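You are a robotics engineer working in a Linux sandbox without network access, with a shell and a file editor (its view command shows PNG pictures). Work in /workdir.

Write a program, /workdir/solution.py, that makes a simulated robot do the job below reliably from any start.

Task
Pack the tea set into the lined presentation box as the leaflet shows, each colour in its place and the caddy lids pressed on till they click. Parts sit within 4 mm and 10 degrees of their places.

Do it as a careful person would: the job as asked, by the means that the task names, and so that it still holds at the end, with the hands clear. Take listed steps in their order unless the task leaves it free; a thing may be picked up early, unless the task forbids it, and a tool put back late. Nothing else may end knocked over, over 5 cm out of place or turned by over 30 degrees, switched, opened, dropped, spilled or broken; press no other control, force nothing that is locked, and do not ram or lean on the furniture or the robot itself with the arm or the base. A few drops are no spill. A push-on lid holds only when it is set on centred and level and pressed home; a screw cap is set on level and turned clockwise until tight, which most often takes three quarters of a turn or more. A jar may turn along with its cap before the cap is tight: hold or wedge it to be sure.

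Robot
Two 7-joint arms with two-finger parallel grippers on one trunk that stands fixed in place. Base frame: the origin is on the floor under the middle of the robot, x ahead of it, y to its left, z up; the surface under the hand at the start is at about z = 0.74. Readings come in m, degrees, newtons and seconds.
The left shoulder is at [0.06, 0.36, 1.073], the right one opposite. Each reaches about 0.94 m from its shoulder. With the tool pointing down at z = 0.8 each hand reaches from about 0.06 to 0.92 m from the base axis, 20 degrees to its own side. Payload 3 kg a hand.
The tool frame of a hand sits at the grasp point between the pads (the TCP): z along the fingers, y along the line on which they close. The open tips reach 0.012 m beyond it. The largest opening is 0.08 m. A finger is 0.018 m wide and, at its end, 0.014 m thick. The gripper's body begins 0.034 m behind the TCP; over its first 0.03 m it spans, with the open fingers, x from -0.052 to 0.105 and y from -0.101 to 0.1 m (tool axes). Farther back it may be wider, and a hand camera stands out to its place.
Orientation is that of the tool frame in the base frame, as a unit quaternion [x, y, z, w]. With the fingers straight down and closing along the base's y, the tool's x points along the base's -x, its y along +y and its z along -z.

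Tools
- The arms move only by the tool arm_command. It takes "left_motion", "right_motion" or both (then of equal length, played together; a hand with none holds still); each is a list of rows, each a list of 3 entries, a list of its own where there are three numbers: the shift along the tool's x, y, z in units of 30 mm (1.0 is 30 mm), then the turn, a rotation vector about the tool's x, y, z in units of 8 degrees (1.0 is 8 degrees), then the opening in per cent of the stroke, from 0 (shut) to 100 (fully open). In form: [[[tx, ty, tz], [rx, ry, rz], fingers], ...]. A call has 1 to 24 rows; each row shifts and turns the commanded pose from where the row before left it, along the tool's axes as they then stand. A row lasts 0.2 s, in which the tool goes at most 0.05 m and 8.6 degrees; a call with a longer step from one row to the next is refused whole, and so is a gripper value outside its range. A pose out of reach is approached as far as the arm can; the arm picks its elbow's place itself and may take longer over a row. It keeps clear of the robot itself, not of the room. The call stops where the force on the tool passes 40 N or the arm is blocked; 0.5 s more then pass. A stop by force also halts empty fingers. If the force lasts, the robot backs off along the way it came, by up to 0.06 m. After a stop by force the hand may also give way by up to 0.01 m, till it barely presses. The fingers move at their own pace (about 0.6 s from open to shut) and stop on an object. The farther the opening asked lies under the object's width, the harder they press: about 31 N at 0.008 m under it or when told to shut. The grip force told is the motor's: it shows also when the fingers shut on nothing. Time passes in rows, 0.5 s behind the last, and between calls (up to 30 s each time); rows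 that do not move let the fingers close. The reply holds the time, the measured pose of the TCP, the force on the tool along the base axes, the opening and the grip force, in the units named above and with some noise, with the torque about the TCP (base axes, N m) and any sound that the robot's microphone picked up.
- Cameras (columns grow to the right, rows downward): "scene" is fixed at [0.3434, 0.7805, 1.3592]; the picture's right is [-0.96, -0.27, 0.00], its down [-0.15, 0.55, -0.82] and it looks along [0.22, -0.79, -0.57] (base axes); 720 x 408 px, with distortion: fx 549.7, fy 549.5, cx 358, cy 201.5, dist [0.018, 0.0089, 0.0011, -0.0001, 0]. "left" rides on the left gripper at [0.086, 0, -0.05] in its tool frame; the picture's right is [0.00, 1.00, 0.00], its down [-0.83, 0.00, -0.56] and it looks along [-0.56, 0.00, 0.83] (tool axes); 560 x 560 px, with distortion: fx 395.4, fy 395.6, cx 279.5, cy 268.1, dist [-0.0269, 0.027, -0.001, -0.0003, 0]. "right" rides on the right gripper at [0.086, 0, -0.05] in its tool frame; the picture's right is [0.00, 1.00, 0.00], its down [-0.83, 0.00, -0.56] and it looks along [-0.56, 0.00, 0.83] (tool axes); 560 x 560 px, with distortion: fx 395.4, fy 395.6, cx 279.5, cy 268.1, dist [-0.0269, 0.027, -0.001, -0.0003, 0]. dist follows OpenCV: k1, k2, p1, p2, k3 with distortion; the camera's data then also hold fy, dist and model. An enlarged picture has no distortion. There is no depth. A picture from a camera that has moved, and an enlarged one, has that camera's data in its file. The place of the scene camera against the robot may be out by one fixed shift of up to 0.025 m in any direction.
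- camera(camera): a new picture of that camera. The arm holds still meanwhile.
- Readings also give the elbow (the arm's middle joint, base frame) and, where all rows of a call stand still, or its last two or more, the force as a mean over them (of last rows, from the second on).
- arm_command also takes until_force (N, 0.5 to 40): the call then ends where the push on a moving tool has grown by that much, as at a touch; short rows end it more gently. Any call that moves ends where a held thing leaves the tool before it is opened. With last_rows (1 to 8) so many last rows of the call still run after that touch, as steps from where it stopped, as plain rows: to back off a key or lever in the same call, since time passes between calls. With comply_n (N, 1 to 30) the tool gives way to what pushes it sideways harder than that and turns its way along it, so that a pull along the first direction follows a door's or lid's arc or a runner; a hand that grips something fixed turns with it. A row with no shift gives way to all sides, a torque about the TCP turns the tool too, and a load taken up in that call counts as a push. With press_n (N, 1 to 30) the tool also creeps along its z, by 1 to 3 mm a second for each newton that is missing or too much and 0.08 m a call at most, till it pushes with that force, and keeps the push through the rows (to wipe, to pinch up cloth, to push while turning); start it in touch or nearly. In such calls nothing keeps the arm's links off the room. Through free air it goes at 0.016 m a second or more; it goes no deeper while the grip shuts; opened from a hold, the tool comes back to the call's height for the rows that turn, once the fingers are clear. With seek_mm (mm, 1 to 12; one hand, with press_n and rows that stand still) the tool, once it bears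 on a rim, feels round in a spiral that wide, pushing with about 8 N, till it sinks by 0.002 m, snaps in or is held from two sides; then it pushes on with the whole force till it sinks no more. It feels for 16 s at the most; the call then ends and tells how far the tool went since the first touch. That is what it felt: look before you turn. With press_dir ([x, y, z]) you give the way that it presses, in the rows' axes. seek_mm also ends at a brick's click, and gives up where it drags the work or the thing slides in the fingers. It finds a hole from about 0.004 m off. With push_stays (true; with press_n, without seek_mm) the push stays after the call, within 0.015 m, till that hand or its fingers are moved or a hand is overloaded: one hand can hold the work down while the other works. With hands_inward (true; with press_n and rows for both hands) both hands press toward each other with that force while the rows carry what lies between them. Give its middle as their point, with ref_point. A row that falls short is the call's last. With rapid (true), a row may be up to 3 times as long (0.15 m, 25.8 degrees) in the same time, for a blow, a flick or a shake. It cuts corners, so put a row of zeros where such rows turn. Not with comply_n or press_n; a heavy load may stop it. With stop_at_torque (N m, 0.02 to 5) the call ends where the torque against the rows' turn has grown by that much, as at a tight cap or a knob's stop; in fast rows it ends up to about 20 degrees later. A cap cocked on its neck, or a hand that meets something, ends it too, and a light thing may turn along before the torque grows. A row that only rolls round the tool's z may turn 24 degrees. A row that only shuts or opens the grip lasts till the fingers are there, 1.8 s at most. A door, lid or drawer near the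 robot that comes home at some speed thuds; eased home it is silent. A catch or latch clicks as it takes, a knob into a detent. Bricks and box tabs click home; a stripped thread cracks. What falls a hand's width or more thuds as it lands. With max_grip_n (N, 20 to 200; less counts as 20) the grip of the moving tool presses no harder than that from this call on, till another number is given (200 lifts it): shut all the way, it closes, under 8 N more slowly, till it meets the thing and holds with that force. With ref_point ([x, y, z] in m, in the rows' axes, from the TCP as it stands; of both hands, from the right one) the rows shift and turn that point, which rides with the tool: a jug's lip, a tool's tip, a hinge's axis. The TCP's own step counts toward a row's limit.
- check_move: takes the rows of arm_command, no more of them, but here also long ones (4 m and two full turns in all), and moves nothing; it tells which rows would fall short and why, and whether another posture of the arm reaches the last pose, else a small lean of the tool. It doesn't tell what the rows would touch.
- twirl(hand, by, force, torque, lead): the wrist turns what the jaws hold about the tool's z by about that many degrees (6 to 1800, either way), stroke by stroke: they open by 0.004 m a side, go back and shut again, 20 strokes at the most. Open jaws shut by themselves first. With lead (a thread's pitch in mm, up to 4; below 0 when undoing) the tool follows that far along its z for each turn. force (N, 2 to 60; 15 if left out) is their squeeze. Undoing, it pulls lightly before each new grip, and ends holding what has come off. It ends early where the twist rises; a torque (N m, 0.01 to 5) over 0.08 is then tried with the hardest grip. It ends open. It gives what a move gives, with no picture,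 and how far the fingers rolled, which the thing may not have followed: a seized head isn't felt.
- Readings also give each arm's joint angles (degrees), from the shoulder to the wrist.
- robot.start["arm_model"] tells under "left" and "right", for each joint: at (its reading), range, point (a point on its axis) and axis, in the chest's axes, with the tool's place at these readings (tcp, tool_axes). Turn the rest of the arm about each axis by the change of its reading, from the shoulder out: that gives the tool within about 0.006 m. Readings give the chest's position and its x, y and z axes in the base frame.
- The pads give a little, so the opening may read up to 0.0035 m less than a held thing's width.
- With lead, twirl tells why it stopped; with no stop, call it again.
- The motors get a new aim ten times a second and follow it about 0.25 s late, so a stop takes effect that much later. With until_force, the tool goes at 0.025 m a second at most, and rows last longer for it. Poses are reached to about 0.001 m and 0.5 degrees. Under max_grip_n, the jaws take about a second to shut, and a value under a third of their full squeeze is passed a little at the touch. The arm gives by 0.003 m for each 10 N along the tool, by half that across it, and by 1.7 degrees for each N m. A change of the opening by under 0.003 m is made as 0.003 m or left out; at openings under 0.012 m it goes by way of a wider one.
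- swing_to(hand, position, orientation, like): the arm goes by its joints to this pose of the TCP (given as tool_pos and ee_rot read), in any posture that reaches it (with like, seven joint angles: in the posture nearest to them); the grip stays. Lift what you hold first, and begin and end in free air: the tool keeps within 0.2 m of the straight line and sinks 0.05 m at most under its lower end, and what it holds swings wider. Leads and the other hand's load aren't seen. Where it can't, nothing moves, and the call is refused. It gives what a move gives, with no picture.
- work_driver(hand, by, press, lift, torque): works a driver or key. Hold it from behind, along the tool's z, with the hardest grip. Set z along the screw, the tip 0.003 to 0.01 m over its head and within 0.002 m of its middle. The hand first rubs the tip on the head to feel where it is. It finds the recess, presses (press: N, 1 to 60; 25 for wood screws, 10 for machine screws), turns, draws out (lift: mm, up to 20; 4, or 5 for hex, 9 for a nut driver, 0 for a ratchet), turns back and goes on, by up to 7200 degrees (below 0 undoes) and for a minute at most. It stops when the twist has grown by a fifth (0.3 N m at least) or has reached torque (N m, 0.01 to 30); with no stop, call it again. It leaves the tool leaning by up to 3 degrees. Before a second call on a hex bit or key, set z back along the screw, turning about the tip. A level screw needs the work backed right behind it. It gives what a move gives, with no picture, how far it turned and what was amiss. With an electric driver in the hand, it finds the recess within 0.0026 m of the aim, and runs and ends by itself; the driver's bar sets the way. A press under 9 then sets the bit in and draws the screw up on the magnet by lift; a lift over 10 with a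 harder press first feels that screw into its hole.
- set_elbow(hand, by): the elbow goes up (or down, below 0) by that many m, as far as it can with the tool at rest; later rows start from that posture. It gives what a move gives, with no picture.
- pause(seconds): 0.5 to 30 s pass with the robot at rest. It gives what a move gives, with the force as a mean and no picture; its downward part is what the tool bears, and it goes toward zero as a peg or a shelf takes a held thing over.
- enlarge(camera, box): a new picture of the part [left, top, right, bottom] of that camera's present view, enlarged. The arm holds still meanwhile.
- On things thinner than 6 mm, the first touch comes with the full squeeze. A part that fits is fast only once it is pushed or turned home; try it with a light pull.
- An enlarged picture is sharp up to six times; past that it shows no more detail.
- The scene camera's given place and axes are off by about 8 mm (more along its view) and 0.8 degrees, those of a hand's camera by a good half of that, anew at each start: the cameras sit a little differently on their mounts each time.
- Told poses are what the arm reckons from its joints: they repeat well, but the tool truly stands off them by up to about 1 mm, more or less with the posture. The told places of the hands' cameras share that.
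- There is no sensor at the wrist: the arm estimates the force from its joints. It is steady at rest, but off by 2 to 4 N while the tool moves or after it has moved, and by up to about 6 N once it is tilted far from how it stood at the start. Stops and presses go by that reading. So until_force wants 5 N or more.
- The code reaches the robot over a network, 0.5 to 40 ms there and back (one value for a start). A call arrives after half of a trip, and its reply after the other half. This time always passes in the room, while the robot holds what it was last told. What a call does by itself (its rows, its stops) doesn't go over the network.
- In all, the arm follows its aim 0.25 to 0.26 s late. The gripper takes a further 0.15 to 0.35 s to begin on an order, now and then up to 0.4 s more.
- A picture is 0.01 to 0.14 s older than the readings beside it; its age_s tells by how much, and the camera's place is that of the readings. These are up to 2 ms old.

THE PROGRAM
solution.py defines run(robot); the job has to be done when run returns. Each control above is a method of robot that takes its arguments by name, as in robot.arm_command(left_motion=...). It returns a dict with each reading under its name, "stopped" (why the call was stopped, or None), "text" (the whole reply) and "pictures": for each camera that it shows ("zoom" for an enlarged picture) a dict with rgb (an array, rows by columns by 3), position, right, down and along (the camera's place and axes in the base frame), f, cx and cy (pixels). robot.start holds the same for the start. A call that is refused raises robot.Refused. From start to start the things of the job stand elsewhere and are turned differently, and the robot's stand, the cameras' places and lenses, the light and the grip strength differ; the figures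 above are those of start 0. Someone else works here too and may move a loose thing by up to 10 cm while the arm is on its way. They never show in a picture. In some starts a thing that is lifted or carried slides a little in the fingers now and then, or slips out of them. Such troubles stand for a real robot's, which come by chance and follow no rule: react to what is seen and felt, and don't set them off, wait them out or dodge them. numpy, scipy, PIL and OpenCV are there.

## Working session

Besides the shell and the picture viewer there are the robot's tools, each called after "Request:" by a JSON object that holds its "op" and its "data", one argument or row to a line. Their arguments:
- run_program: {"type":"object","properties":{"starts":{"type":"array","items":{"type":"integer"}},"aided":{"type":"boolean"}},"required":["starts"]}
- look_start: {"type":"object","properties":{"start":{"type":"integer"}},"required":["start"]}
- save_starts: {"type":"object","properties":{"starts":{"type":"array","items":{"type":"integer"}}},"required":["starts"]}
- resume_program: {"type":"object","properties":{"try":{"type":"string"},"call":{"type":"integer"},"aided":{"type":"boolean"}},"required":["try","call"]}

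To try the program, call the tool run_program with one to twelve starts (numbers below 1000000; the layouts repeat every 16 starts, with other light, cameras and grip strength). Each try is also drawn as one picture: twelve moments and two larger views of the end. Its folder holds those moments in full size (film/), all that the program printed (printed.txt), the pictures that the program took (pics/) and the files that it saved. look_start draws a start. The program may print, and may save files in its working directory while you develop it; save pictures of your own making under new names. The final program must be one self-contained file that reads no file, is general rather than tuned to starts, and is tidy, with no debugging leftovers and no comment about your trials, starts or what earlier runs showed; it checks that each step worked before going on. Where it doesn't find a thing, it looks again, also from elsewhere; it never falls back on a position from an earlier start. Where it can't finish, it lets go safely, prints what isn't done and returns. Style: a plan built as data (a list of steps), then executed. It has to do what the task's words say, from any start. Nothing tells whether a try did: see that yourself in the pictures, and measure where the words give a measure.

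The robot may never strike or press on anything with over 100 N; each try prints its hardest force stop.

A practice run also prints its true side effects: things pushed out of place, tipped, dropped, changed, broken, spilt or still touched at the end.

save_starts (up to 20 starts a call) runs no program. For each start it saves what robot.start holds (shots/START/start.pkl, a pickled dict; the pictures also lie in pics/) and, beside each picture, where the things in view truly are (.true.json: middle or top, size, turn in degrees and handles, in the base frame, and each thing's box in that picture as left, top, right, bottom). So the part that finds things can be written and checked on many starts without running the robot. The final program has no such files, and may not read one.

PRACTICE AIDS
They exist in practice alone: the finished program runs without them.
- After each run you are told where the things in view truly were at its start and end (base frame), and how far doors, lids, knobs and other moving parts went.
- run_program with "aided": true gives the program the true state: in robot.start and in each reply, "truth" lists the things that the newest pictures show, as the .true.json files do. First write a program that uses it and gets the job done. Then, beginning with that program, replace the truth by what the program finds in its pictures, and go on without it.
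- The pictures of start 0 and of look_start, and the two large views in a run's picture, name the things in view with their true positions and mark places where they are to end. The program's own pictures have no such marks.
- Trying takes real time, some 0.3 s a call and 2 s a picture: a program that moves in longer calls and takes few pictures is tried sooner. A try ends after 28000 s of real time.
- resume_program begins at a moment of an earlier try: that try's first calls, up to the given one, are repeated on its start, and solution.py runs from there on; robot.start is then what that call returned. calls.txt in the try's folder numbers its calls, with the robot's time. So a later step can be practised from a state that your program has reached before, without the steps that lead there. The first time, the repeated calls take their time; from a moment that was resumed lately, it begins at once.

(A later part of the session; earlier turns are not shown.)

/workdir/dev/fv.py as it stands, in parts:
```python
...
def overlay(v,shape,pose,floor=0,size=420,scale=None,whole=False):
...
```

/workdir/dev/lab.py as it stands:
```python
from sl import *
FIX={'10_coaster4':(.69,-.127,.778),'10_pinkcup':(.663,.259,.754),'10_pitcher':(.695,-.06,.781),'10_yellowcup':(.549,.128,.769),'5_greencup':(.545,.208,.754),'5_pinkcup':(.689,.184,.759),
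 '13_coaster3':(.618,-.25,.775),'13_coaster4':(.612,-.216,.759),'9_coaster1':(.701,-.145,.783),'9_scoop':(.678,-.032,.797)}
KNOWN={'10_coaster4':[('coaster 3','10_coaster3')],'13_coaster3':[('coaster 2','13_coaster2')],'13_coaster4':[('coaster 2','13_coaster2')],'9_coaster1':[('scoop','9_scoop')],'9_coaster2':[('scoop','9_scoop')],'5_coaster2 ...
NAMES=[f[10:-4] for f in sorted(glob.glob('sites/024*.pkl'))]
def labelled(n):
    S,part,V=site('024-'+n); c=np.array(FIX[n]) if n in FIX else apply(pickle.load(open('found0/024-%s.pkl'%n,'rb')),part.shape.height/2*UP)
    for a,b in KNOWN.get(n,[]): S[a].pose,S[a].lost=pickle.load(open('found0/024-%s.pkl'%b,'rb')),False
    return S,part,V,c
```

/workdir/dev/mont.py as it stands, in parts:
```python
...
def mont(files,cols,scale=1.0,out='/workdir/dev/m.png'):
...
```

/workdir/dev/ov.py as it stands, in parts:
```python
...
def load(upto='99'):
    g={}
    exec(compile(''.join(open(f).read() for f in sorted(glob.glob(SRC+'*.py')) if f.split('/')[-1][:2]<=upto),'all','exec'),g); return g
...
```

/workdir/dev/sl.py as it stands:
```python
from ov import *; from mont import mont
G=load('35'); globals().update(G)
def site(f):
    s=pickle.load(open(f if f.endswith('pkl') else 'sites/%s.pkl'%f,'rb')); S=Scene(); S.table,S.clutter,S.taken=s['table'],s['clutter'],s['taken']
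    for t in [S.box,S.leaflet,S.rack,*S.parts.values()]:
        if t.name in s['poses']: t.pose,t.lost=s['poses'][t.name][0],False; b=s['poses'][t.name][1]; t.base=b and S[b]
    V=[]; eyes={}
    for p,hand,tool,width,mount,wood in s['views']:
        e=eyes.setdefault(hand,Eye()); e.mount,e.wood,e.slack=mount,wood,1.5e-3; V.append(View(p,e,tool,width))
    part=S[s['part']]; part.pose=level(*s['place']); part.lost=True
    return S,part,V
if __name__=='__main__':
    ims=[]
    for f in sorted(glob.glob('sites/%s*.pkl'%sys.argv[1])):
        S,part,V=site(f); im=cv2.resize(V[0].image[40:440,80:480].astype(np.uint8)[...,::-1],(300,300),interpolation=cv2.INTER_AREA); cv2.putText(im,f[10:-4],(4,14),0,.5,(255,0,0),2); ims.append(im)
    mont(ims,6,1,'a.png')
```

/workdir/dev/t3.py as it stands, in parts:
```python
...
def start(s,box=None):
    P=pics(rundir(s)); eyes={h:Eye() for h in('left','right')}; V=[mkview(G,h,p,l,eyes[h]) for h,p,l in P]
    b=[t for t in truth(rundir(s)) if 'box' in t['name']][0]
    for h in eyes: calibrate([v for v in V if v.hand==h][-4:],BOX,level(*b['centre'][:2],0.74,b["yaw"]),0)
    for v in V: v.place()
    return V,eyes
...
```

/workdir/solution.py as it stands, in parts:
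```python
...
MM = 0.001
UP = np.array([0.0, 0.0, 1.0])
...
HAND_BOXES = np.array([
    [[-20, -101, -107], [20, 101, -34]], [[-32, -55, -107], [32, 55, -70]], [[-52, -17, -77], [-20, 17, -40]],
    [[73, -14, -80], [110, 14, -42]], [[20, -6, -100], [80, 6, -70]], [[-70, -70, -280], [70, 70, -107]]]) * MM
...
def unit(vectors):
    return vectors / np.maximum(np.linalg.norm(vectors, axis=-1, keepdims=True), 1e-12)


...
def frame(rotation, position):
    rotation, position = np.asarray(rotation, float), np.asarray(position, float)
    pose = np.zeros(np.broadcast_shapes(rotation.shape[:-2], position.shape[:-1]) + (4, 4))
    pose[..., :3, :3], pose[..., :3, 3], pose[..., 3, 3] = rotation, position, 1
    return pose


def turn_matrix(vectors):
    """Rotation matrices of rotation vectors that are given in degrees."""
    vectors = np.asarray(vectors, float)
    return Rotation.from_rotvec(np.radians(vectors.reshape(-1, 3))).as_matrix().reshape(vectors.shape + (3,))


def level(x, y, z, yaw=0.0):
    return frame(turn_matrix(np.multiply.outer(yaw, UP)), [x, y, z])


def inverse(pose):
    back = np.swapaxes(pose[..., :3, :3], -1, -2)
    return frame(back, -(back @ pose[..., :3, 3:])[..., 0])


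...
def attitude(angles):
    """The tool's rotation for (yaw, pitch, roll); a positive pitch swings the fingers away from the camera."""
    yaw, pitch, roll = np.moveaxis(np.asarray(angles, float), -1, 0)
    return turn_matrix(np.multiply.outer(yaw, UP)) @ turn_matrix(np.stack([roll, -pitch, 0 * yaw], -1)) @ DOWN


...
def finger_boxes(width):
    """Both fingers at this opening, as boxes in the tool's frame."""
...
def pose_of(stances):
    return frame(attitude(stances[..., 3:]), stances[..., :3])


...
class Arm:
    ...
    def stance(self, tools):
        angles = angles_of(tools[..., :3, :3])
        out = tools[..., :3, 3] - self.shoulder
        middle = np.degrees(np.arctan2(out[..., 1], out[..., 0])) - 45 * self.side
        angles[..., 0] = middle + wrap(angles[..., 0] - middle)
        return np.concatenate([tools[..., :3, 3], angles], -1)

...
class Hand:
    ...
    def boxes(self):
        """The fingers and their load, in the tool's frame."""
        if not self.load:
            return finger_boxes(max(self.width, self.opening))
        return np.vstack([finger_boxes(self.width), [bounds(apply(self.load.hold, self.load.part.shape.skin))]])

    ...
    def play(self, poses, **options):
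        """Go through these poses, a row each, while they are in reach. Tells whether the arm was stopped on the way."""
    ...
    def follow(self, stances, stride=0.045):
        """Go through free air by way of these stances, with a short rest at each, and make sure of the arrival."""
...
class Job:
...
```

```bash
cd /workdir; cat > dev/x4.py <<'EOF'

def rows_of(hand, poses, opening):
    steps = inverse(np.vstack([[hand.tool], poses[:-1]])) @ poses
    turns = np.degrees(Rotation.from_matrix(steps[:, :3, :3]).as_rotvec())
    return [[(s[:3, 3] / 0.03).tolist(), (t / 8).tolist(), float(opening / .0008)] for s, t in zip(steps, turns)]

def run(robot):
    job = Job(robot); l, r = job.hands
    for h in job.hands:
        h.follow([h.arm.stance(pose_of(np.array([0.42, 0.25 * h.arm.side, 1.08, 0, 0, 0])))])
    print(robot.start['arm_model']['left'])
    first = True
    for x, z in ((.45, 1.0), (.55, 1.1)):
      for gamma, phi in ((90, 0), (65, 0), (65, 45), (65, 90), (45, 0), (45, 45), (45, 90)):
        out = ''
        for yaw in range(-230, 131, 30):
            b = turn_matrix([0, -phi, 0]) @ -UP
            axis = np.cos(np.radians(gamma)) * b - np.sin(np.radians(gamma)) * np.array([0, 1., 0])
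            v = np.cross(-UP, axis); tilt = turn_matrix(unit(v) * np.degrees(np.arccos(-axis[2])))
            tool = frame(tilt @ attitude([yaw, 0, 0]), [x, 0, z])
            st = l.arm.stance(tool); st[3] = yaw
            a = np.r_[x, .12, z, yaw, 0, 0]; s0 = l.arm.stance(l.tool)
            way = np.vstack([np.linspace(s0, a, 5)[1:], np.linspace(a, st, 7)[1:]])
            rep = robot.check_move(left_motion=rows_of(l, pose_of(way), .08))
            if first: print({k: v for k, v in rep.items() if k != 'pictures'}); first = False
            t = rep['text']; print(x, z, gamma, phi, yaw, t[:300].replace('\n', ' | '))
EOF
cat src/*.py dev/x4.py > solution.py
```

```text
(no output)
```

Request:
{"op": "run_program", "data": {
  "starts": [0]
}}

```text
start 0: the program ran to its end; ended at 4 s after 184 calls; force stops 0; side effects: none; picture: runs/025_start0/film.png
truly, at the start (base frame, m): lined presentation box middle [0.685, 0.054, 0.759], turned -89.0 degrees; tasting cup middle [0.455, 0.055, 0.754], turned -105.0 degrees; tasting cup middle [0.586, 0.304, 0.754], turned 178.0 degrees; tasting cup middle [0.669, 0.342, 0.754], turned 99.0 degrees; tasting cup middle [0.427, 0.256, 0.754], turned 124.0 degrees; tasting cup middle [0.764, 0.277, 0.754], turned 84.0 degrees; tasting cup middle [0.528, -0.057, 0.754], turned 176.0 degrees; little teapot middle [0.863, 0.344, 0.765], turned -167.0 degrees; little teapot lid middle [0.846, 0.232, 0.754], turned 108.0 degrees; sharing pitcher middle [0.844, 0.125, 0.764], turned -174.0 degrees; tea strainer middle [0.85, 0.01, 0.75], turned 90.0 degrees; sample caddy middle [0.477, -0.299, 0.765], turned -88.0 degrees; sample caddy middle [0.553, -0.298, 0.765], turned 145.0 degrees; cup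 coaster middle [0.75, -0.175, 0.772], turned -80.0 degrees; cup coaster middle [0.755, -0.199, 0.772], turned -80.0 degrees; cup coaster middle [0.759, -0.224, 0.772], turned -80.0 degrees
truly, at the end (base frame, m): lined presentation box middle [0.685, 0.054, 0.759], turned -89.0 degrees; tasting cup middle [0.455, 0.055, 0.754], turned -105.0 degrees; tasting cup middle [0.586, 0.304, 0.754], turned 178.0 degrees; tasting cup middle [0.669, 0.342, 0.754], turned 99.0 degrees; tasting cup middle [0.427, 0.256, 0.754], turned 124.0 degrees; tasting cup middle [0.764, 0.277, 0.754], turned 84.0 degrees; tasting cup middle [0.528, -0.057, 0.754], turned 176.0 degrees; little teapot middle [0.863, 0.344, 0.765], turned -167.0 degrees; little teapot lid middle [0.846, 0.232, 0.754], turned 108.0 degrees; sharing pitcher middle [0.844, 0.125, 0.764], turned -174.0 degrees; tea strainer middle [0.85, 0.01, 0.75], turned 90.0 degrees; sample caddy middle [0.477, -0.299, 0.765], turned -88.0 degrees; sample caddy middle [0.553, -0.298, 0.765], turned 145.0 degrees; cup coaster middle [0.75, -0.175, 0.772], turned -80.0 degrees; cup coaster middle [0.755, -0.199, 0.772], turned -80.0 degrees; cup coaster middle [0.759, -0.224, 0.772], turned -80.0 degrees
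 90 40 every row is in reach
0.55 1.1 65 90 70 every row is in reach
0.55 1.1 65 90 100 every row is in reach
0.55 1.1 65 90 130 every row is in reach
0.55 1.1 45 0 -230 every row is in reach
0.55 1.1 45 0 -200 every row is in reach
0.55 1.1 45 0 -170 every row is in reach
0.55 1.1 45 0 -140 every row is in reach
0.55 1.1 45 0 -110 every row is in reach
0.55 1.1 45 0 -80 every row is in reach
0.55 1.1 45 0 -50 every row is in reach
0.55 1.1 45 0 -20 every row is in reach
0.55 1.1 45 0 10 every row is in reach
0.55 1.1 45 0 40 every row is in reach
0.55 1.1 45 0 70 every row is in reach
0.55 1.1 45 0 100 every row is in reach
0.55 1.1 45 0 130 every row is in reach
0.55 1.1 45 45 -230 every row is in reach
0.55 1.1 45 45 -200 every row is in reach
0.55 1.1 45 45 -170 every row is in reach
0.55 1.1 45 45 -140 every row is in reach
0.55 1.1 45 45 -110 every row is in reach
0.55 1.1 45 45 -80 every row is in reach
0.55 1.1 45 45 -50 every row is in reach
0.55 1.1 45 45 -20 every row is in reach
0.55 1.1 45 45 10 every row is in reach
0.55 1.1 45 45 40 every row is in reach
0.55 1.1 45 45 70 every row is in reach
0.55 1.1 45 45 100 every row is in reach
0.55 1.1 45 45 130 every row is in reach
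0.55 1.1 45 90 -230 left hand would fall short: row 10 (row 10: joint 2, 5 at its end (1 is at the shoulder); short by 0.006 m and 4.0 degrees; another posture of the arm reaches the last pose)
0.55 1.1 45 90 -200 left hand would fall short: row 10 (row 10: joint 2, 5 at its end (1 is at the shoulder); short by 0.006 m and 4.0 degrees; another posture of the arm reaches the last pose)
0.55 1.1 45 90 -170 left hand would fall short: row 10 (row 10: joint 2, 5 at its end (1 is at the shoulder); short by 0.006 m and 4.0 degrees; another posture of the arm reaches the last pose)
0.55 1.1 45 90 -140 left hand would fall short: row 10 (row 10: joint 2, 5 at its end (1 is at the shoulder); short by 0.006 m and 4.0 degrees; another posture of the arm reaches the last pose)
0.55 1.1 45 90 -110 every row is in reach
0.55 1.1 45 90 -80 every row is in reach
0.55 1.1 45 90 -50 every row is in reach
0.55 1.1 45 90 -20 every row is in reach
0.55 1.1 45 90 10 every row is in reach
0.55 1.1 45 90 40 every row is in reach
0.55 1.1 45 90 70 every row is in reach
0.55 1.1 45 90 100 every row is in reach
0.55 1.1 45 90 130 left hand would fall short: row 10 (row 10: joint 5 at its end (1 is at the shoulder); short by 0.003 m and 2.0 degrees; another posture of the arm reaches the last pose)
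```

```bash
cd /workdir; head -c 2500 runs/025_start0/printed.txt; echo; grep -v "every row" runs/025_start0/printed.txt | tail -n +3 | cut -c1-170 | sed 's/left hand would fall short//; s/(1 is at the shoulder)//' | head -40
```

```text
{'at': [16.03, -5.87, 4.75, 125.78, 0.55, 60.03, 20.46], 'range': [[-164.0, 164.0], [-99.0, 99.0], [-164.0, 164.0], [6.0, 174.0], [-164.0, 164.0], [-33.0, 179.0], [-209.0, 119.0]], 'point': [[0.06, 0.36, 0.0], [0.06, 0.36, 0.0], [0.029, 0.3689, 0.3143], [0.1057, 0.3398, 0.3227], [0.4557, 0.2082, 0.2026], [0.4557, 0.2082, 0.2026], [0.5382, 0.1774, 0.0957]], 'axis': [[0.0, 0.0, -1.0], [0.2762, 0.9611, 0.0], [0.0982, -0.0282, -0.9948], [0.3543, 0.9351, 0.0085], [-0.8119, 0.3031, 0.499], [0.3499, 0.9368, 0.0002], [-0.0007, 0.0001, 1.0]], 'slides': [False, False, False, False, False, False, False], 'tcp': [0.5383, 0.1774, -0.0043], 'tool_axes': [[-1.0, 0.0003, -0.0007], [0.0003, 1.0, -0.0001], [0.0007, -0.0001, -1.0]]}
{'stopped': None, 'text': 'every row is in reach', 'every row is in reach': ''}
0.45 1.0 90 0 -230 every row is in reach
0.45 1.0 90 0 -200 every row is in reach
0.45 1.0 90 0 -170 every row is in reach
0.45 1.0 90 0 -140 every row is in reach
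0.45 1.0 90 0 -110 every row is in reach
0.45 1.0 90 0 -80 every row is in reach
0.45 1.0 90 0 -50 every row is in reach
0.45 1.0 90 0 -20 every row is in reach
0.45 1.0 90 0 10 every row is in reach
0.45 1.0 90 0 40 every row is in reach
0.45 1.0 90 0 70 every row is in reach
0.45 1.0 90 0 100 every row is in reach
0.45 1.0 90 0 130 every row is in reach
0.45 1.0 65 0 -230 every row is in reach
0.45 1.0 65 0 -200 every row is in reach
0.45 1.0 65 0 -170 every row is in reach
0.45 1.0 65 0 -140 every row is in reach
0.45 1.0 65 0 -110 every row is in reach
0.45 1.0 65 0 -80 every row is in reach
0.45 1.0 65 0 -50 every row is in reach
0.45 1.0 65 0 -20 every row is in reach
0.45 1.0 65 0 10 every row is in reach
0.45 1.0 65 0 40 every row is in reach
0.45 1.0 65 0 70 every row is in reach
0.45 1.0 65 0 100 every row is in reach
0.45 1.0 65 0 130 every row is in reach
0.45 1.0 65 45 -230 every row is in reach
0.45 1.0 65 45 -200 every row is in reach
0.45 1.0 65 45 -170 every row is in reach
0.45 1.0 65 45 -140 every row is in reach
0.45 1.0 65 45 -110 every row is in reach
0.45 1.0 65 45 -80 every row is in reach
0.45 1.0 65 45 -50 every row is in reach
0.45 1.0 65 45 -20 every row is in reach
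0.45 1.0 65 45 10 every row is in reach
0.45 1.0 65 45 40 every row is in reach
0.45 1.0 65 45 70 every row is in reach
0.45 1.0 65 45 100 every row is in reach
0.45 1.0 65 45 130 every row is in reach
0.45 1.0 65 90 -230 left hand would fall short: row 10 (row 10: joint 2, 5 at its end (1 is at the shoulder); short b
0.45 1.0 65 90 -200 : row 10 (row 10: joint 2, 5 at its end ; short by 0.011 m and 8.0 degrees; another posture of the arm
0.45 1.0 65 90 -170 : row 10 (row 10: joint 2, 5 at its end ; short by 0.011 m and 8.0 degrees; another posture of the arm
0.45 1.0 45 90 -230 : row 10 (row 10: joint 2, 5 at its end ; short by 0.022 m and 16.0 degrees; no clear posture reaches 
0.45 1.0 45 90 -200 : row 10 (row 10: joint 2, 5 at its end ; short by 0.022 m and 16.0 degrees; no clear posture reaches 
0.45 1.0 45 90 -170 : row 10 (row 10: joint 2, 5 at its end ; short by 0.022 m and 17.0 degrees; no clear posture reaches 
0.45 1.0 45 90 -140 : row 10 (row 10: joint 2, 5 at its end ; short by 0.021 m and 16.0 degrees; no clear posture reaches 
0.45 1.0 45 90 -110 : row 10 (row 10: joint 2, 5 at its end ; short by 0.022 m and 16.0 degrees; no clear posture reaches 
0.45 1.0 45 90 -80 : row 10 (row 10: joint 5 at its end ; short by 0.023 m and 17.0 degrees; no clear posture reaches the 
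0.45 1.0 45 90 -50 : row 10 (row 10: joint 5 at its end ; short by 0.023 m and 16.0 degrees; no clear posture reaches the 
0.45 1.0 45 90 -20 : row 10 (row 10: joint 5 at its end ; short by 0.022 m and 16.0 degrees; no clear posture reaches the 
0.45 1.0 45 90 10 : row 10 (row 10: joint 5 at its end ; short by 0.023 m and 17.0 degrees; no clear posture reaches the l
0.45 1.0 45 90 40 : row 10 (row 10: joint 5 at its end ; short by 0.022 m and 16.0 degrees; no clear posture reaches the l
0.45 1.0 45 90 70 : row 10 (row 10: joint 5 at its end ; short by 0.022 m and 16.0 degrees; no clear posture reaches the l
0.45 1.0 45 90 100 : row 10 (row 10: joint 5 at its end ; short by 0.022 m and 17.0 degrees; no clear posture reaches the 
0.45 1.0 45 90 130 : row 10 (row 10: joint 5 at its end ; short by 0.022 m and 16.0 degrees; no clear posture reaches the 
0.55 1.1 45 90 -230 : row 10 (row 10: joint 2, 5 at its end ; short by 0.006 m and 4.0 degrees; another posture of the arm
0.55 1.1 45 90 -200 : row 10 (row 10: joint 2, 5 at its end ; short by 0.006 m and 4.0 degrees; another posture of the arm
0.55 1.1 45 90 -170 : row 10 (row 10: joint 2, 5 at its end ; short by 0.006 m and 4.0 degrees; another posture of the arm
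0.55 1.1 45 90 -140 : row 10 (row 10: joint 2, 5 at its end ; short by 0.006 m and 4.0 degrees; another posture of the arm
0.55 1.1 45 90 130 : row 10 (row 10: joint 5 at its end ; short by 0.003 m and 2.0 degrees; another posture of the arm rea
```

```bash
cd /workdir; cat > dev/x4.py <<'EOF'

def rows_of(hand, poses, opening):
    steps = inverse(np.vstack([[hand.tool], poses[:-1]])) @ poses
    turns = np.degrees(Rotation.from_matrix(steps[:, :3, :3]).as_rotvec())
    return [[(s[:3, 3] / 0.03).tolist(), (t / 8).tolist(), float(opening / .0008)] for s, t in zip(steps, turns)]

def box_gaps(boxes, poses, others):
    sides = poses[:, :3, :3].transpose(0, 2, 1)
    axes = unit(np.hstack([0 * sides + np.eye(3), sides, *(np.cross(sides, axis) for axis in np.eye(3))]))
    def spans(axes, boxes):
        return axes @ boxes.mean(1).T, np.abs(axes) @ (boxes[:, 1] - boxes[:, 0]).T / 2
    (a, ra), (b, rb) = spans(axes, boxes), spans(axes @ poses[:, :3, :3], others)
    b = b + axes @ poses[:, :3, 3:]
    return (np.abs(a[..., None] - b[:, :, None]) - ra[..., None] - rb[:, :, None]).max(1).min((1, 2))

def run(robot):
    job = Job(robot); l, r = job.hands; last = {}
    read0 = Hand.read
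    def read(h, reply): read0(h, reply); last['r'] = reply
    Hand.read = read
    def q(h): return np.round(last['r'][h.name + '_joint angles']).tolist(), np.round(h.elbow, 2).tolist(), last['r'][h.name + '_ft_force']
    def home(h):
        s = h.arm.stance(h.tool); h.follow([h.arm.stance(h.tool @ level(0, 0, -.1))])
        s = h.arm.stance(h.tool); h.follow([np.r_[s[:4], 0, 0], np.array([0.42, 0.3 * h.arm.side, 1.08, -40 * h.arm.side, 0, 0])]); print('   back', q(h))
    for h in job.hands:
        h.follow([np.array([0.42, 0.3 * h.arm.side, 1.08, -40 * h.arm.side, 0, 0])])
    def G(yaw, pitch, z, x=0): return frame(attitude([yaw, pitch, 0]), np.array([x, 0, z]) * MM)
    tests = [('opp', G(0, 180, 14), 46, G(90, 0, 12), 66), ('opp2', G(0, 180, 14), 46, G(270, 0, 12), 66), ('par', G(0, 180, 14), 46, G(0, 0, 20), 66),
             ('coaster', G(0, 90, 20, -8), 53, G(90, 0, 30), 17), ('coaster2', G(0, -90, 20, 8), 53, G(90, 0, 30), 17),
             ('side', G(0, 120, 14), 46, G(90, 0, 12), 60), ('side2', G(0, -120, 14), 46, G(270, 0, 12), 60), ('side3', G(0, 105, 14), 46, G(90, 0, 12), 60)]
    for name, give, gw, take, tw in tests:
        rel = inverse(give) @ take; b = rel[:3, 2]
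        across = unit(b - UP); up = -unit(np.cross(across, np.cross(b + UP + [1e-3, 0, 0], across)))
        tool = frame(np.array([np.cross(across, up), across, up]), [.48, 0, 1.02]); other = tool @ rel
        l.opening, r.opening = gw * MM, tw * MM
        try:
            for h, t, back in ((l, tool, 0), (r, other, .1)):
                s = h.arm.stance(t @ level(0, 0, -back)); h.follow([np.r_[s[0], .15 * h.arm.side, s[2:4], 0, 0], s]); print(name, h.name, np.round(s, 2), q(h))
            poses = np.array([other @ level(0, 0, -d * MM) for d in np.r_[80, 60, 50, np.arange(42, -1, -2)[:21]]])
            g = box_gaps(np.vstack([HAND_BOXES, finger_boxes(gw * MM)]), inverse(tool) @ poses, np.vstack([HAND_BOXES, finger_boxes(tw * MM)]))
            print('  gaps', np.round(g * 1e3).astype(int).tolist()); print('  ', robot.check_move(right_motion=rows_of(r, poses, tw * MM))['text'][:400])
            r.play(poses[g > .003], until_force=8); print('  went', np.round((inverse(poses[g > .003][-1]) @ r.tool)[:3, 3] * 1e3, 1), q(r), last['r']['stopped'], last['r']['text'][-300:].replace('\n', '|'))
            robot.camera(camera='scene'); robot.camera(camera='right')
        except Trouble as t: print(name, t, last['r']['text'][-300:])
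        home(r); home(l)
EOF
cat src/*.py dev/x4.py > solution.py
```

```text
(no output)
```

Request:
{"op": "run_program", "data": {
  "starts": [0]
}}

```text
start 0: the program ran to its end; ended at 237 s after 92 calls; force stops 0; side effects: none; picture: runs/026_start0/film.png
truly, at the start (base frame, m): lined presentation box middle [0.685, 0.054, 0.759], turned -89.0 degrees; tasting cup middle [0.455, 0.055, 0.754], turned -105.0 degrees; tasting cup middle [0.586, 0.304, 0.754], turned 178.0 degrees; tasting cup middle [0.669, 0.342, 0.754], turned 99.0 degrees; tasting cup middle [0.427, 0.256, 0.754], turned 124.0 degrees; tasting cup middle [0.764, 0.277, 0.754], turned 84.0 degrees; tasting cup middle [0.528, -0.057, 0.754], turned 176.0 degrees; little teapot middle [0.863, 0.344, 0.765], turned -167.0 degrees; little teapot lid middle [0.846, 0.232, 0.754], turned 108.0 degrees; sharing pitcher middle [0.844, 0.125, 0.764], turned -174.0 degrees; tea strainer middle [0.85, 0.01, 0.75], turned 90.0 degrees; sample caddy middle [0.477, -0.299, 0.765], turned -88.0 degrees; sample caddy middle [0.553, -0.298, 0.765], turned 145.0 degrees; cup coaster middle [0.75, -0.175, 0.772], turned -80.0 degrees; cup coaster middle [0.755, -0.199, 0.772], turned -80.0 degrees; cup coaster middle [0.759, -0.224, 0.772], turned -80.0 degrees
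truly, at the end (base frame, m): lined presentation box middle [0.685, 0.054, 0.759], turned -89.0 degrees; tasting cup middle [0.455, 0.055, 0.754], turned -105.0 degrees; tasting cup middle [0.586, 0.304, 0.754], turned 178.0 degrees; tasting cup middle [0.669, 0.342, 0.754], turned 99.0 degrees; tasting cup middle [0.427, 0.256, 0.754], turned 124.0 degrees; tasting cup middle [0.764, 0.277, 0.754], turned 84.0 degrees; tasting cup middle [0.528, -0.057, 0.754], turned 176.0 degrees; little teapot middle [0.863, 0.344, 0.765], turned -167.0 degrees; little teapot lid middle [0.846, 0.232, 0.754], turned 108.0 degrees; sharing pitcher middle [0.844, 0.125, 0.764], turned -174.0 degrees; tea strainer middle [0.85, 0.01, 0.75], turned 90.0 degrees; sample caddy middle [0.477, -0.299, 0.765], turned -88.0 degrees; sample caddy middle [0.553, -0.298, 0.765], turned 145.0 degrees; cup coaster middle [0.75, -0.175, 0.772], turned -80.0 degrees; cup coaster middle [0.755, -0.199, 0.772], turned -80.0 degrees; cup coaster middle [0.759, -0.224, 0.772], turned -80.0 degrees
 1.39], [3.3, -0.6, 1.5]) None th: 0.0602|right_grip_force: 0.0|right_joint angles: [58.9, -2.5, -29.6, 137.6, 85.7, 48.4, -35.8]|right_elbow: [0.125, -0.332, 1.392]|right joints allow a turn about the tool's z of: [150.0, -170.0]|chest position: [0.0001, 0.0, 1.073]|chest axes: [[1.0, 0.0, 0.0], [0.0, 1.0, 0.0], [0.0, 0.0, 1.0]]
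   back ([36.0, -36.0, -24.0, 149.0, -15.0, 66.0, -17.0], [-0.02, -0.46, 1.37], [1.0, 1.3, 1.5])
   back ([4.0, -33.0, 5.0, 150.0, 3.0, 64.0, -34.0], [-0.05, 0.36, 1.38], [-0.8, -0.3, 0.1])
side2 left [  0.48   0.     1.02  90.   -60.    -0.  ] ([-2.0, -0.0, 33.0, 136.0, 88.0, 48.0, 53.0], [0.13, 0.32, 1.39], [0.4, -0.8, 1.6])
side2 right [ 0.48 -0.08  1.07 -0.   -0.   60.  ] ([55.0, -14.0, -34.0, 142.0, 71.0, 50.0, -30.0], [0.09, -0.39, 1.4], [0.7, 1.0, 0.3])
  gaps [36, 18, 8, 0, 0, 0, 0, 0, 0, 0, 0, 0, 0, 0, 0, 0, 0, 0, 0, 0, 0, 0, 0, 0]
   every row is in reach
  went [ 0.3 -0.3  0.3] ([58.0, -7.0, -32.0, 140.0, 80.0, 49.0, -34.0], [0.11, -0.36, 1.4], [2.3, 0.1, 1.1]) None p_force: 0.1|right_joint angles: [57.9, -7.0, -31.8, 139.8, 80.1, 49.0, -33.8]|right_elbow: [0.1129, -0.357, 1.3951]|right joints allow a turn about the tool's z of: [150.0, -170.0]|chest position: [0.0002, -0.0001, 1.073]|chest axes: [[1.0, 0.0, -0.0001], [0.0, 1.0, 0.0001], [0.0001, -0.0001, 1.0]]
   back ([35.0, -36.0, -23.0, 149.0, -14.0, 65.0, -18.0], [-0.03, -0.46, 1.37], [-1.5, -0.9, 1.2])
   back ([1.0, -34.0, 8.0, 149.0, 5.0, 64.0, -35.0], [-0.05, 0.35, 1.38], [0.8, -1.7, -0.4])
side3 left [  0.48   0.     1.02 -90.    52.5   -0.  ] ([25.0, -1.0, 8.0, 136.0, 79.0, 42.0, -118.0], [0.12, 0.32, 1.39], [1.5, -0.2, 1.1])
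side3 right [ 0.48 -0.08  1.08 -0.   -0.   52.5 ] ([52.0, -14.0, -28.0, 141.0, 62.0, 46.0, -19.0], [0.08, -0.39, 1.4], [1.5, 2.1, 1.6])
  gaps [26, 9, 6, 4, 4, 3, 3, 2, 2, 1, 1, 0, 0, 0, 0, 0, 0, 0, 0, 0, 0, 0, 0, 0]
   every row is in reach
  went [0.8 0.6 0.5] ([55.0, -6.0, -25.0, 138.0, 72.0, 44.0, -25.0], [0.11, -0.35, 1.39], [-0.1, 1.2, 3.2]) None h: 0.0602|right_grip_force: 0.1|right_joint angles: [55.3, -6.4, -25.3, 138.1, 72.2, 43.6, -24.8]|right_elbow: [0.111, -0.348, 1.3949]|right joints allow a turn about the tool's z of: [140.0, -180.0]|chest position: [0.0001, 0.0, 1.073]|chest axes: [[1.0, 0.0, 0.0], [0.0, 1.0, 0.0], [0.0, 0.0, 1.0]]
   back ([34.0, -36.0, -22.0, 149.0, -14.0, 65.0, -19.0], [-0.02, -0.46, 1.37], [1.3, -0.1, 0.7])
   back ([-1.0, -34.0, 10.0, 149.0, 6.0, 64.0, -36.0], [-0.05, 0.34, 1.38], [-0.6, -0.5, 0.0])
```

```bash
cd /workdir; cut -c1-175 runs/026_start0/printed.txt | sed 's/None .*/None/' | head -44; ls runs/026_start0/pics | head -40
```

```text
opp left [  0.48   0.     1.02 -90.    90.    -0.  ] ([39.0, 8.0, -17.0, 139.0, 110.0, 80.0, -148.0], [0.17, 0.3, 1.37], [2.6, 0.4, 2.3])
opp right [ 0.48 -0.1   1.02 -0.   -0.   90.  ] ([20.0, 5.0, -11.0, 144.0, 97.0, 86.0, -59.0], [0.17, -0.34, 1.38], [3.0, 2.2, 1.4])
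  gaps [54, 34, 24, 24, 24, 24, 24, 24, 24, 24, 23, 23, 23, 23, 22, 22, 22, 22, 22, 22, 22, 22, 22, 22]
   every row is in reach
  went [ 0.8 -0.1  0.5] ([26.0, 8.0, -4.0, 139.0, 109.0, 79.0, -59.0], [0.18, -0.31, 1.37], [1.9, 1.0, 2.6]) None
   back ([17.0, -34.0, -7.0, 150.0, -4.0, 64.0, -27.0], [-0.04, -0.4, 1.38], [0.3, -0.5, 1.4])
   back ([17.0, -33.0, -7.0, 149.0, -4.0, 64.0, -27.0], [-0.04, 0.4, 1.38], [-0.2, 0.2, -0.5])
opp2 left [  0.48   0.     1.02 -90.    90.    -0.  ] ([41.0, 9.0, -19.0, 139.0, 110.0, 80.0, -148.0], [0.17, 0.3, 1.37], [1.6, 0.2, 2.0])
opp2 right [ 4.80e-01 -1.00e-01  1.02e+00  1.80e+02  0.00e+00 -9.00e+01] ([104.0, -81.0, -92.0, 150.0, 30.0, 20.0, -208.0], [0.21, -0.64, 1.12], [2.4, 0.8, 1.4])
  gaps [54, 34, 24, 24, 24, 24, 24, 24, 24, 24, 23, 23, 23, 23, 22, 22, 22, 22, 22, 22, 22, 22, 22, 22]
   every row is in reach
  went [ 0.5  0.4 -0.3] ([122.0, -91.0, -94.0, 146.0, 14.0, 3.0, -199.0], [0.3, -0.59, 1.06], [6.4, 2.6, 0.6]) None
   back ([40.0, -37.0, -28.0, 149.0, -18.0, 67.0, -15.0], [-0.02, -0.48, 1.37], [1.9, 0.3, -0.8])
   back ([18.0, -34.0, -8.0, 150.0, -5.0, 64.0, -26.0], [-0.04, 0.4, 1.38], [0.3, -0.4, -0.5])
par left [  0.48   0.     1.02 -90.    90.    -0.  ] ([42.0, 9.0, -20.0, 139.0, 111.0, 81.0, -148.0], [0.17, 0.3, 1.37], [1.7, 0.0, 1.1])
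par right [  0.48  -0.11   1.02 -90.   -90.     0.  ] ([32.0, 5.0, -25.0, 144.0, 97.0, 88.0, 31.0], [0.17, -0.34, 1.38], [3.6, 1.0, 2.5])
  gaps [62, 42, 32, 24, 22, 20, 18, 16, 14, 12, 10, 8, 6, 4, 2, 0, 0, 0, 0, 0, 0, 0, 0, 0]
   every row is in reach
  went [0.1 0.  0.2] ([37.0, 7.0, -19.0, 141.0, 107.0, 82.0, 31.0], [0.17, -0.31, 1.38], [2.8, 0.4, 1.5]) None
   back ([35.0, -36.0, -23.0, 149.0, -15.0, 65.0, -17.0], [-0.02, -0.46, 1.37], [1.1, -0.8, 0.3])
   back ([20.0, -34.0, -9.0, 149.0, -6.0, 64.0, -26.0], [-0.04, 0.41, 1.38], [-0.4, -0.1, -0.8])
coaster left [  0.48   0.     1.02 -90.    45.    -0.  ] ([46.0, -2.0, -11.0, 135.0, 68.0, 39.0, -108.0], [0.12, 0.32, 1.39], [1.3, 0.3, 1.5])
coaster right [ 0.48 -0.08  1.09 -0.   -0.   45.  ] ([51.0, -17.0, -26.0, 140.0, 49.0, 45.0, -8.0], [0.08, -0.4, 1.4], [0.5, -0.8, 1.9])
  gaps [26, 25, 20, 15, 13, 12, 12, 12, 13, 12, 12, 12, 12, 12, 12, 10, 8, 6, 4, 2, 0, 0, 0, 0]
   every row is in reach
  went [0.2 0.4 0.6] ([56.0, -5.0, -23.0, 137.0, 64.0, 40.0, -17.0], [0.12, -0.34, 1.39], [1.7, 1.4, 1.5]) None
   back ([36.0, -37.0, -24.0, 149.0, -16.0, 66.0, -17.0], [-0.02, -0.46, 1.37], [2.3, -0.9, 1.4])
   back ([19.0, -34.0, -9.0, 149.0, -5.0, 64.0, -26.0], [-0.04, 0.41, 1.38], [0.6, -1.0, 0.0])
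coaster2 left [  0.48   0.     1.02  90.   -45.    -0.  ] ([15.0, -1.0, 20.0, 135.0, 68.0, 39.0, 72.0], [0.12, 0.32, 1.39], [0.1, 0.6, 0.9])
coaster2 right [ 4.80e-01 -8.00e-02  1.09e+00  1.80e+02  0.00e+00 -4.50e+01] ([95.0, -40.0, -66.0, 143.0, 6.0, 32.0, -158.0], [0.15, -0.53, 1.34], [1.7, 1.0, 2.3])
  gaps [14, 0, 0, 0, 0, 0, 0, 0, 0, 0, 0, 0, 0, 0, 0, 0, 0, 0, 0, 0, 0, 0, 0, 0]
   every row is in reach
  went [ 0.3  0.4 -0. ] ([99.0, -39.0, -69.0, 144.0, 7.0, 29.0, -159.0], [0.16, -0.52, 1.34], [1.6, 0.1, 2.2]) None
   back ([35.0, -36.0, -23.0, 149.0, -14.0, 65.0, -18.0], [-0.02, -0.46, 1.37], [0.4, 0.0, -0.1])
   back ([5.0, -33.0, 4.0, 149.0, 2.0, 64.0, -32.0], [-0.04, 0.36, 1.38], [-0.3, -0.9, -1.0])
side left [  0.48   0.     1.02 -90.    60.    -0.  ] ([30.0, -0.0, 0.0, 136.0, 88.0, 48.0, -127.0], [0.13, 0.32, 1.39], [0.6, 1.1, 2.4])
side right [ 0.48 -0.08  1.07 -0.   -0.   60.  ] ([54.0, -14.0, -33.0, 142.0, 71.0, 51.0, -29.0], [0.09, -0.39, 1.4], [1.7, 2.0, 1.5])
  gaps [41, 24, 19, 15, 14, 13, 12, 11, 10, 9, 8, 7, 6, 5, 4, 3, 2, 0, 0, 0, 0, 0, 0, 0]
   every row is in reach
  went [-0.1  0.5  0.5] ([59.0, -2.0, -30.0, 138.0, 86.0, 48.0, -36.0], [0.12, -0.33, 1.39], [3.3, -0.6, 1.5]) None
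   back ([36.0, -36.0, -24.0, 149.0, -15.0, 66.0, -17.0], [-0.02, -0.46, 1.37], [1.0, 1.3, 1.5])
   back ([4.0, -33.0, 5.0, 150.0, 3.0, 64.0, -34.0], [-0.05, 0.36, 1.38], [-0.8, -0.3, 0.1])
side2 left [  0.48   0.     1.02  90.   -60.    -0.  ] ([-2.0, -0.0, 33.0, 136.0, 88.0, 48.0, 53.0], [0.13, 0.32, 1.39], [0.4, -0.8, 1.6])
side2 right [ 0.48 -0.08  1.07 -0.   -0.   60.  ] ([55.0, -14.0, -34.0, 142.0, 71.0, 50.0, -30.0], [0.09, -0.39, 1.4], [0.7, 1.0, 0.3])
000_left.json
000_left.png
000_right.json
000_right.png
000_scene.json
000_scene.png
009_scene.json
009_scene.png
010_right.json
010_right.png
025_scene.json
025_scene.png
026_right.json
026_right.png
042_scene.json
042_scene.png
043_right.json
043_right.png
056_scene.json
056_scene.png
057_right.json
057_right.png
071_scene.json
071_scene.png
072_right.json
072_right.png
086_scene.json
086_scene.png
087_right.json
087_right.png
099_scene.json
099_scene.png
100_right.json
100_right.png
112_scene.json
112_scene.png
113_right.json
113_right.png
```

```bash
cd /workdir
cd dev; cat ov.py fv.py | head -70; grep -h "=>" o1.txt o2.txt | cut -c1-150; ls sites
```

```text
import sys,glob,pickle,json,cv2,numpy as np
SRC='/workdir/src/'
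def load(upto='99'):
    g={}
    exec(compile(''.join(open(f).read() for f in sorted(glob.glob(SRC+'*.py')) if f.split('/')[-1][:2]<=upto),'all','exec'),g); return g
def mkview(G,h,p,last,eye):
    from scipy.spatial.transform import Rotation as Rot
    tool=G['frame'](Rot.from_quat(last[h+'_ee_rot']).as_matrix(),last[h+'_tool_pos'])
    v=G['View'](p,eye,tool,last[h+'_grip_width']); v.hand=h; return v
def draw(G,v,items,scale=1,crop=None,col=(0,0,255)):
    im=cv2.resize(v.image.astype(np.uint8)[...,::-1],None,fx=scale,fy=scale,interpolation=cv2.INTER_CUBIC)
    for sh,pose in items:
        P,T=sh.outline(G['apply'](G['inverse'](pose),v.origin))
        for u in (v.project(G['apply'](pose,P))+0.5)*scale-0.5:
            if np.abs(u).max()<5000: cv2.circle(im,(int(u[0]*16),int(u[1]*16)),14,col,-1,cv2.LINE_AA,4)
    if crop is not None:
        c=(v.project(items[0][1][:3,3]+[0,0,items[0][0].height/2])*scale).astype(int); im=cv2.getRectSubPix(im,(crop,crop),(float(c[0]),float(c[1])))
    return im
"""view fits of a debug run:  fv.py run_dir call[:kind] ..."""
from ov import *; from mont import mont
G=load('70'); globals().update(G)
class Run:
    def __init__(s,d):
        s.d=d if d.startswith('/') else '/workdir/runs/'+d; s.log=pickle.load(open(s.d+'/rec.pkl','rb')); s.fits=pickle.load(open(s.d+'/fits.pkl','rb'))
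        s.files=sorted(f for f in glob.glob(s.d+'/pics/*.png') if not f.split('/')[-1].startswith('000'))
        s.files.sort(key=lambda f:int(f.split('/')[-1].split('_')[0]))
    def view(s,rec,masked=True):
        idx,call,hand,tool,width,mount,wood,op=rec
        p=dict(s.log[call][2]['pictures'][hand]); p['rgb']=cv2.imread(s.files[idx-1])[...,::-1].copy()
        e=Eye(); e.mount,e.wood,e.slack=mount,wood,1.5e-3; v=View(p,e,tool,width); v.call=call; v.hand=hand
        if op is not None and masked: v.open=np.unpackbits(op).reshape(v.open.shape)
        return v
    def truth(s,call): return s.log[call][2].get('truth')
def overlay(v,shape,pose,floor=0,size=420,scale=None,whole=False):
    c=v.project(pose[:3,3]+pose[:3,2]*shape.height/2); ext=2.5*max(shape.span,shape.height/1.6)*v.lens[0,0]/np.linalg.norm(v.origin-pose[:3,3])
    if whole or ext>560: c,ext=np.array([279.5,279.5]),560
    k=size/ext; M=np.array([[k,0,size/2-k*c[0]],[0,k,size/2-k*c[1]]])
    im=cv2.warpAffine((v.image*(0.65+0.35*v.open[...,None])).astype(np.uint8)[...,::-1],M,(size,size),flags=cv2.INTER_CUBIC)
    for e in outlines(shape,pose,[v],0,floor):
        off,tr=e.nearest(1.0)
        for u,o,t in zip(e.pixels@M[:,:2].T+M[:,2],off,tr):
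            cv2.circle(im,(int(u[0]*16),int(u[1]*16)),18,(0,255,0) if t*np.exp(-(o/1.5)**4)>.5 else (0,0,255),-1,cv2.LINE_AA,4)
    return im
if __name__=='__main__':
    R=Run(sys.argv[1]); ims=[]
    for a in sys.argv[2:]:
        call,*k=a.split(':'); F=[f for f in R.fits if f['views'] and any(v[1]==int(call) for v in f['views']) and (not k or f['name']==k[0])]
        for name in dict.fromkeys(f['name'] for f in F):
            f=max((f for f in F if f['name']==name),key=lambda f:f['score']); v=R.view([v for v in f['views'] if v[1]==int(call)][0])
            im=overlay(v,G[name].shape,f['out'],f['floor']); cv2.putText(im,'%s %s %.2f'%(call,name,f['score']),(4,14),0,.5,(255,255,255)); ims.append(im)
    mont(ims,4,1,'a.png')
10_coaster1 0:0.85/476/90* => 0.83/596/90 err 0.6 27s
10_coaster3 0:0.87/338/94* => 0.89/450/90 err 0.6 22s
10_coaster4 2:0.72/273/171 3:0.88/353/65* => 0.86/449/67 err 0.9 48s
10_greencaddy 0:0.80/277/143 => 0.67/348/138 err 73.6 7s
10_greencup 0:0.72/299/157 5:0.70/354/24 => 0.76/416/3 err 101.1 26s
10_pinkcup 0:0.60/304/170* 1:0.63/294/163* 2:0.71/205/166* 3:0.72/205/166* 4:0.58/294/163* 5:0.60/304/170* => 0.60/304/169 err 3.2 27s
10_pitcher 0:0.90/238/39* => 0.90/352/39 err 1.1 16s
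10_potlid 0:0.71/155/40 1:0.67/152/121 2:0.85/177/55* => 0.81/257/55 err 0.8 36s
10_scoop 0:0.94/572/91* => 0.85/703/90 err 2.3 26s
10_whitecup 0:0.92/331/26* => 0.91/418/26 err 0.4 7s
10_yellowcup 3:0.57/145/168 6:0.56/143/170 => 0.0 29s
5_blackcup 0:0.93/298/6* => 0.83/422/5 err 2.4 6s
5_bluecup 0:0.85/240/74* => 0.82/311/74 err 3.0 7s
5_coaster2 0:0.90/357/91* => 0.86/590/91 err 0.7 23s
5_coaster4 0:0.87/419/88* => 0.86/551/90 err 1.9 20s
5_greencup 0:0.76/284/125* 2:0.61/236/88 7:0.76/302/6* => 0.65/392/150 err 6.3 25s
5_greenlid 0:0.95/87/37* => 0.91/142/37 err 1.1 7s
5_pinkcup 0:0.91/301/35* => 0.84/288/35 err 2.4 6s
5_pitcher 0:0.88/167/1* => 0.79/250/1 err 2.0 15s
5_redcaddy 1:0.81/340/88* => 0.85/401/89 err 1.3 9s
5_scoop 0:0.70/460/12 1:0.91/520/11* => 0.92/747/11 err 0.7 36s
5_teapot 0:0.87/451/76* => 0.84/609/76 err 1.8 42s
5_whitecup 0:0.98/96/1* => 0.92/204/1 err 0.5 9s
13_coaster2 0:0.86/223/91* => 0.83/405/91 err 1.1 24s
13_coaster3 0:0.90/414/0* => 0.88/712/90 err 12.7 29s
13_coaster4 0:0.88/464/86* => 0.87/543/90 err 0.5 23s
13_pinkcup 0:0.98/87/4* => 0.70/190/11 err 3.2 7s
13_redcaddy 0:0.88/258/90* => 0.85/325/90 err 0.9 9s
13_teapot 0:0.71/455/161* 1:0.80/464/161* => 0.77/611/161 err 0.8 51s
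13_whitecup 0:0.99/101/2* => 0.95/206/1 err 0.2 8s
9_blackcup 0:0.67/95/119* 3:0.71/115/3* 4:0.65/98/105* 6:0.72/105/3* => 0.92/119/7 err 1.3 26s
9_coaster1 1:0.90/312/90* => 0.87/371/13 err 1.1 29s
9_coaster2 0:0.90/397/166* => 0.89/526/14 err 0.3 22s
9_greencaddy 1:0.83/351/90* => 0.83/384/90 err 0.2 11s
9_greencup 0:0.78/345/5* 1:0.78/348/7* 3:0.70/305/146* 4:0.76/354/14* 5:0.76/342/4* 7:0.68/355/24* => 0.80/452/4 err 0.5 30s
9_pinkcup 0:0.90/330/42* => 0.88/430/42 err 2.0 9s
9_scoop 0:0.83/152/51 => 0.57/372/77 err 153.2 23s
9_strainer 0:0.82/309/180* => 0.79/412/179 err 0.3 8s
9_teapot 0:0.72/480/108* 1:0.87/451/109* => 0.75/582/103 err 0.5 48s
9_yellowcup 0:0.59/78/158* 1:0.65/131/45* 3:0.77/107/36* 4:0.78/109/37* => 0.76/177/10 err 1.1 27s
024-10_coaster1.pkl
024-10_coaster3.pkl
024-10_coaster4.pkl
024-10_greencaddy.pkl
024-10_greencup.pkl
024-10_pinkcup.pkl
024-10_pitcher.pkl
024-10_potlid.pkl
024-10_scoop.pkl
024-10_whitecup.pkl
024-10_yellowcup.pkl
024-13_coaster2.pkl
024-13_coaster3.pkl
024-13_coaster4.pkl
024-13_pinkcup.pkl
024-13_redcaddy.pkl
024-13_teapot.pkl
024-13_whitecup.pkl
024-5_blackcup.pkl
024-5_bluecup.pkl
024-5_coaster2.pkl
024-5_coaster4.pkl
024-5_greencup.pkl
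024-5_greenlid.pkl
024-5_pinkcup.pkl
024-5_pitcher.pkl
024-5_redcaddy.pkl
024-5_scoop.pkl
024-5_teapot.pkl
024-5_whitecup.pkl
024-9_blackcup.pkl
024-9_coaster1.pkl
024-9_coaster2.pkl
024-9_greencaddy.pkl
024-9_greencup.pkl
024-9_pinkcup.pkl
024-9_scoop.pkl
024-9_strainer.pkl
024-9_teapot.pkl
024-9_yellowcup.pkl
```

```bash
cd /workdir/dev; export OMP_NUM_THREADS=1 OPENBLAS_NUM_THREADS=1; cat > q.py <<'EOF'
from lab import *
from fv import overlay
ims=[]
for n in ('10_pinkcup','5_bluecup'):
    S,part,V,c=labelled(n); pose=pickle.load(open('found/024-%s.pkl'%n,'rb'))
    V=sorted(V,key=lambda v:np.linalg.norm(v.origin-c))[:4]
    for v in V: ims.append(overlay(v,part.shape,pose,0,340))
mont(ims,4,1,'a.png')
EOF
python3 q.py
```

```text
(no output)
```

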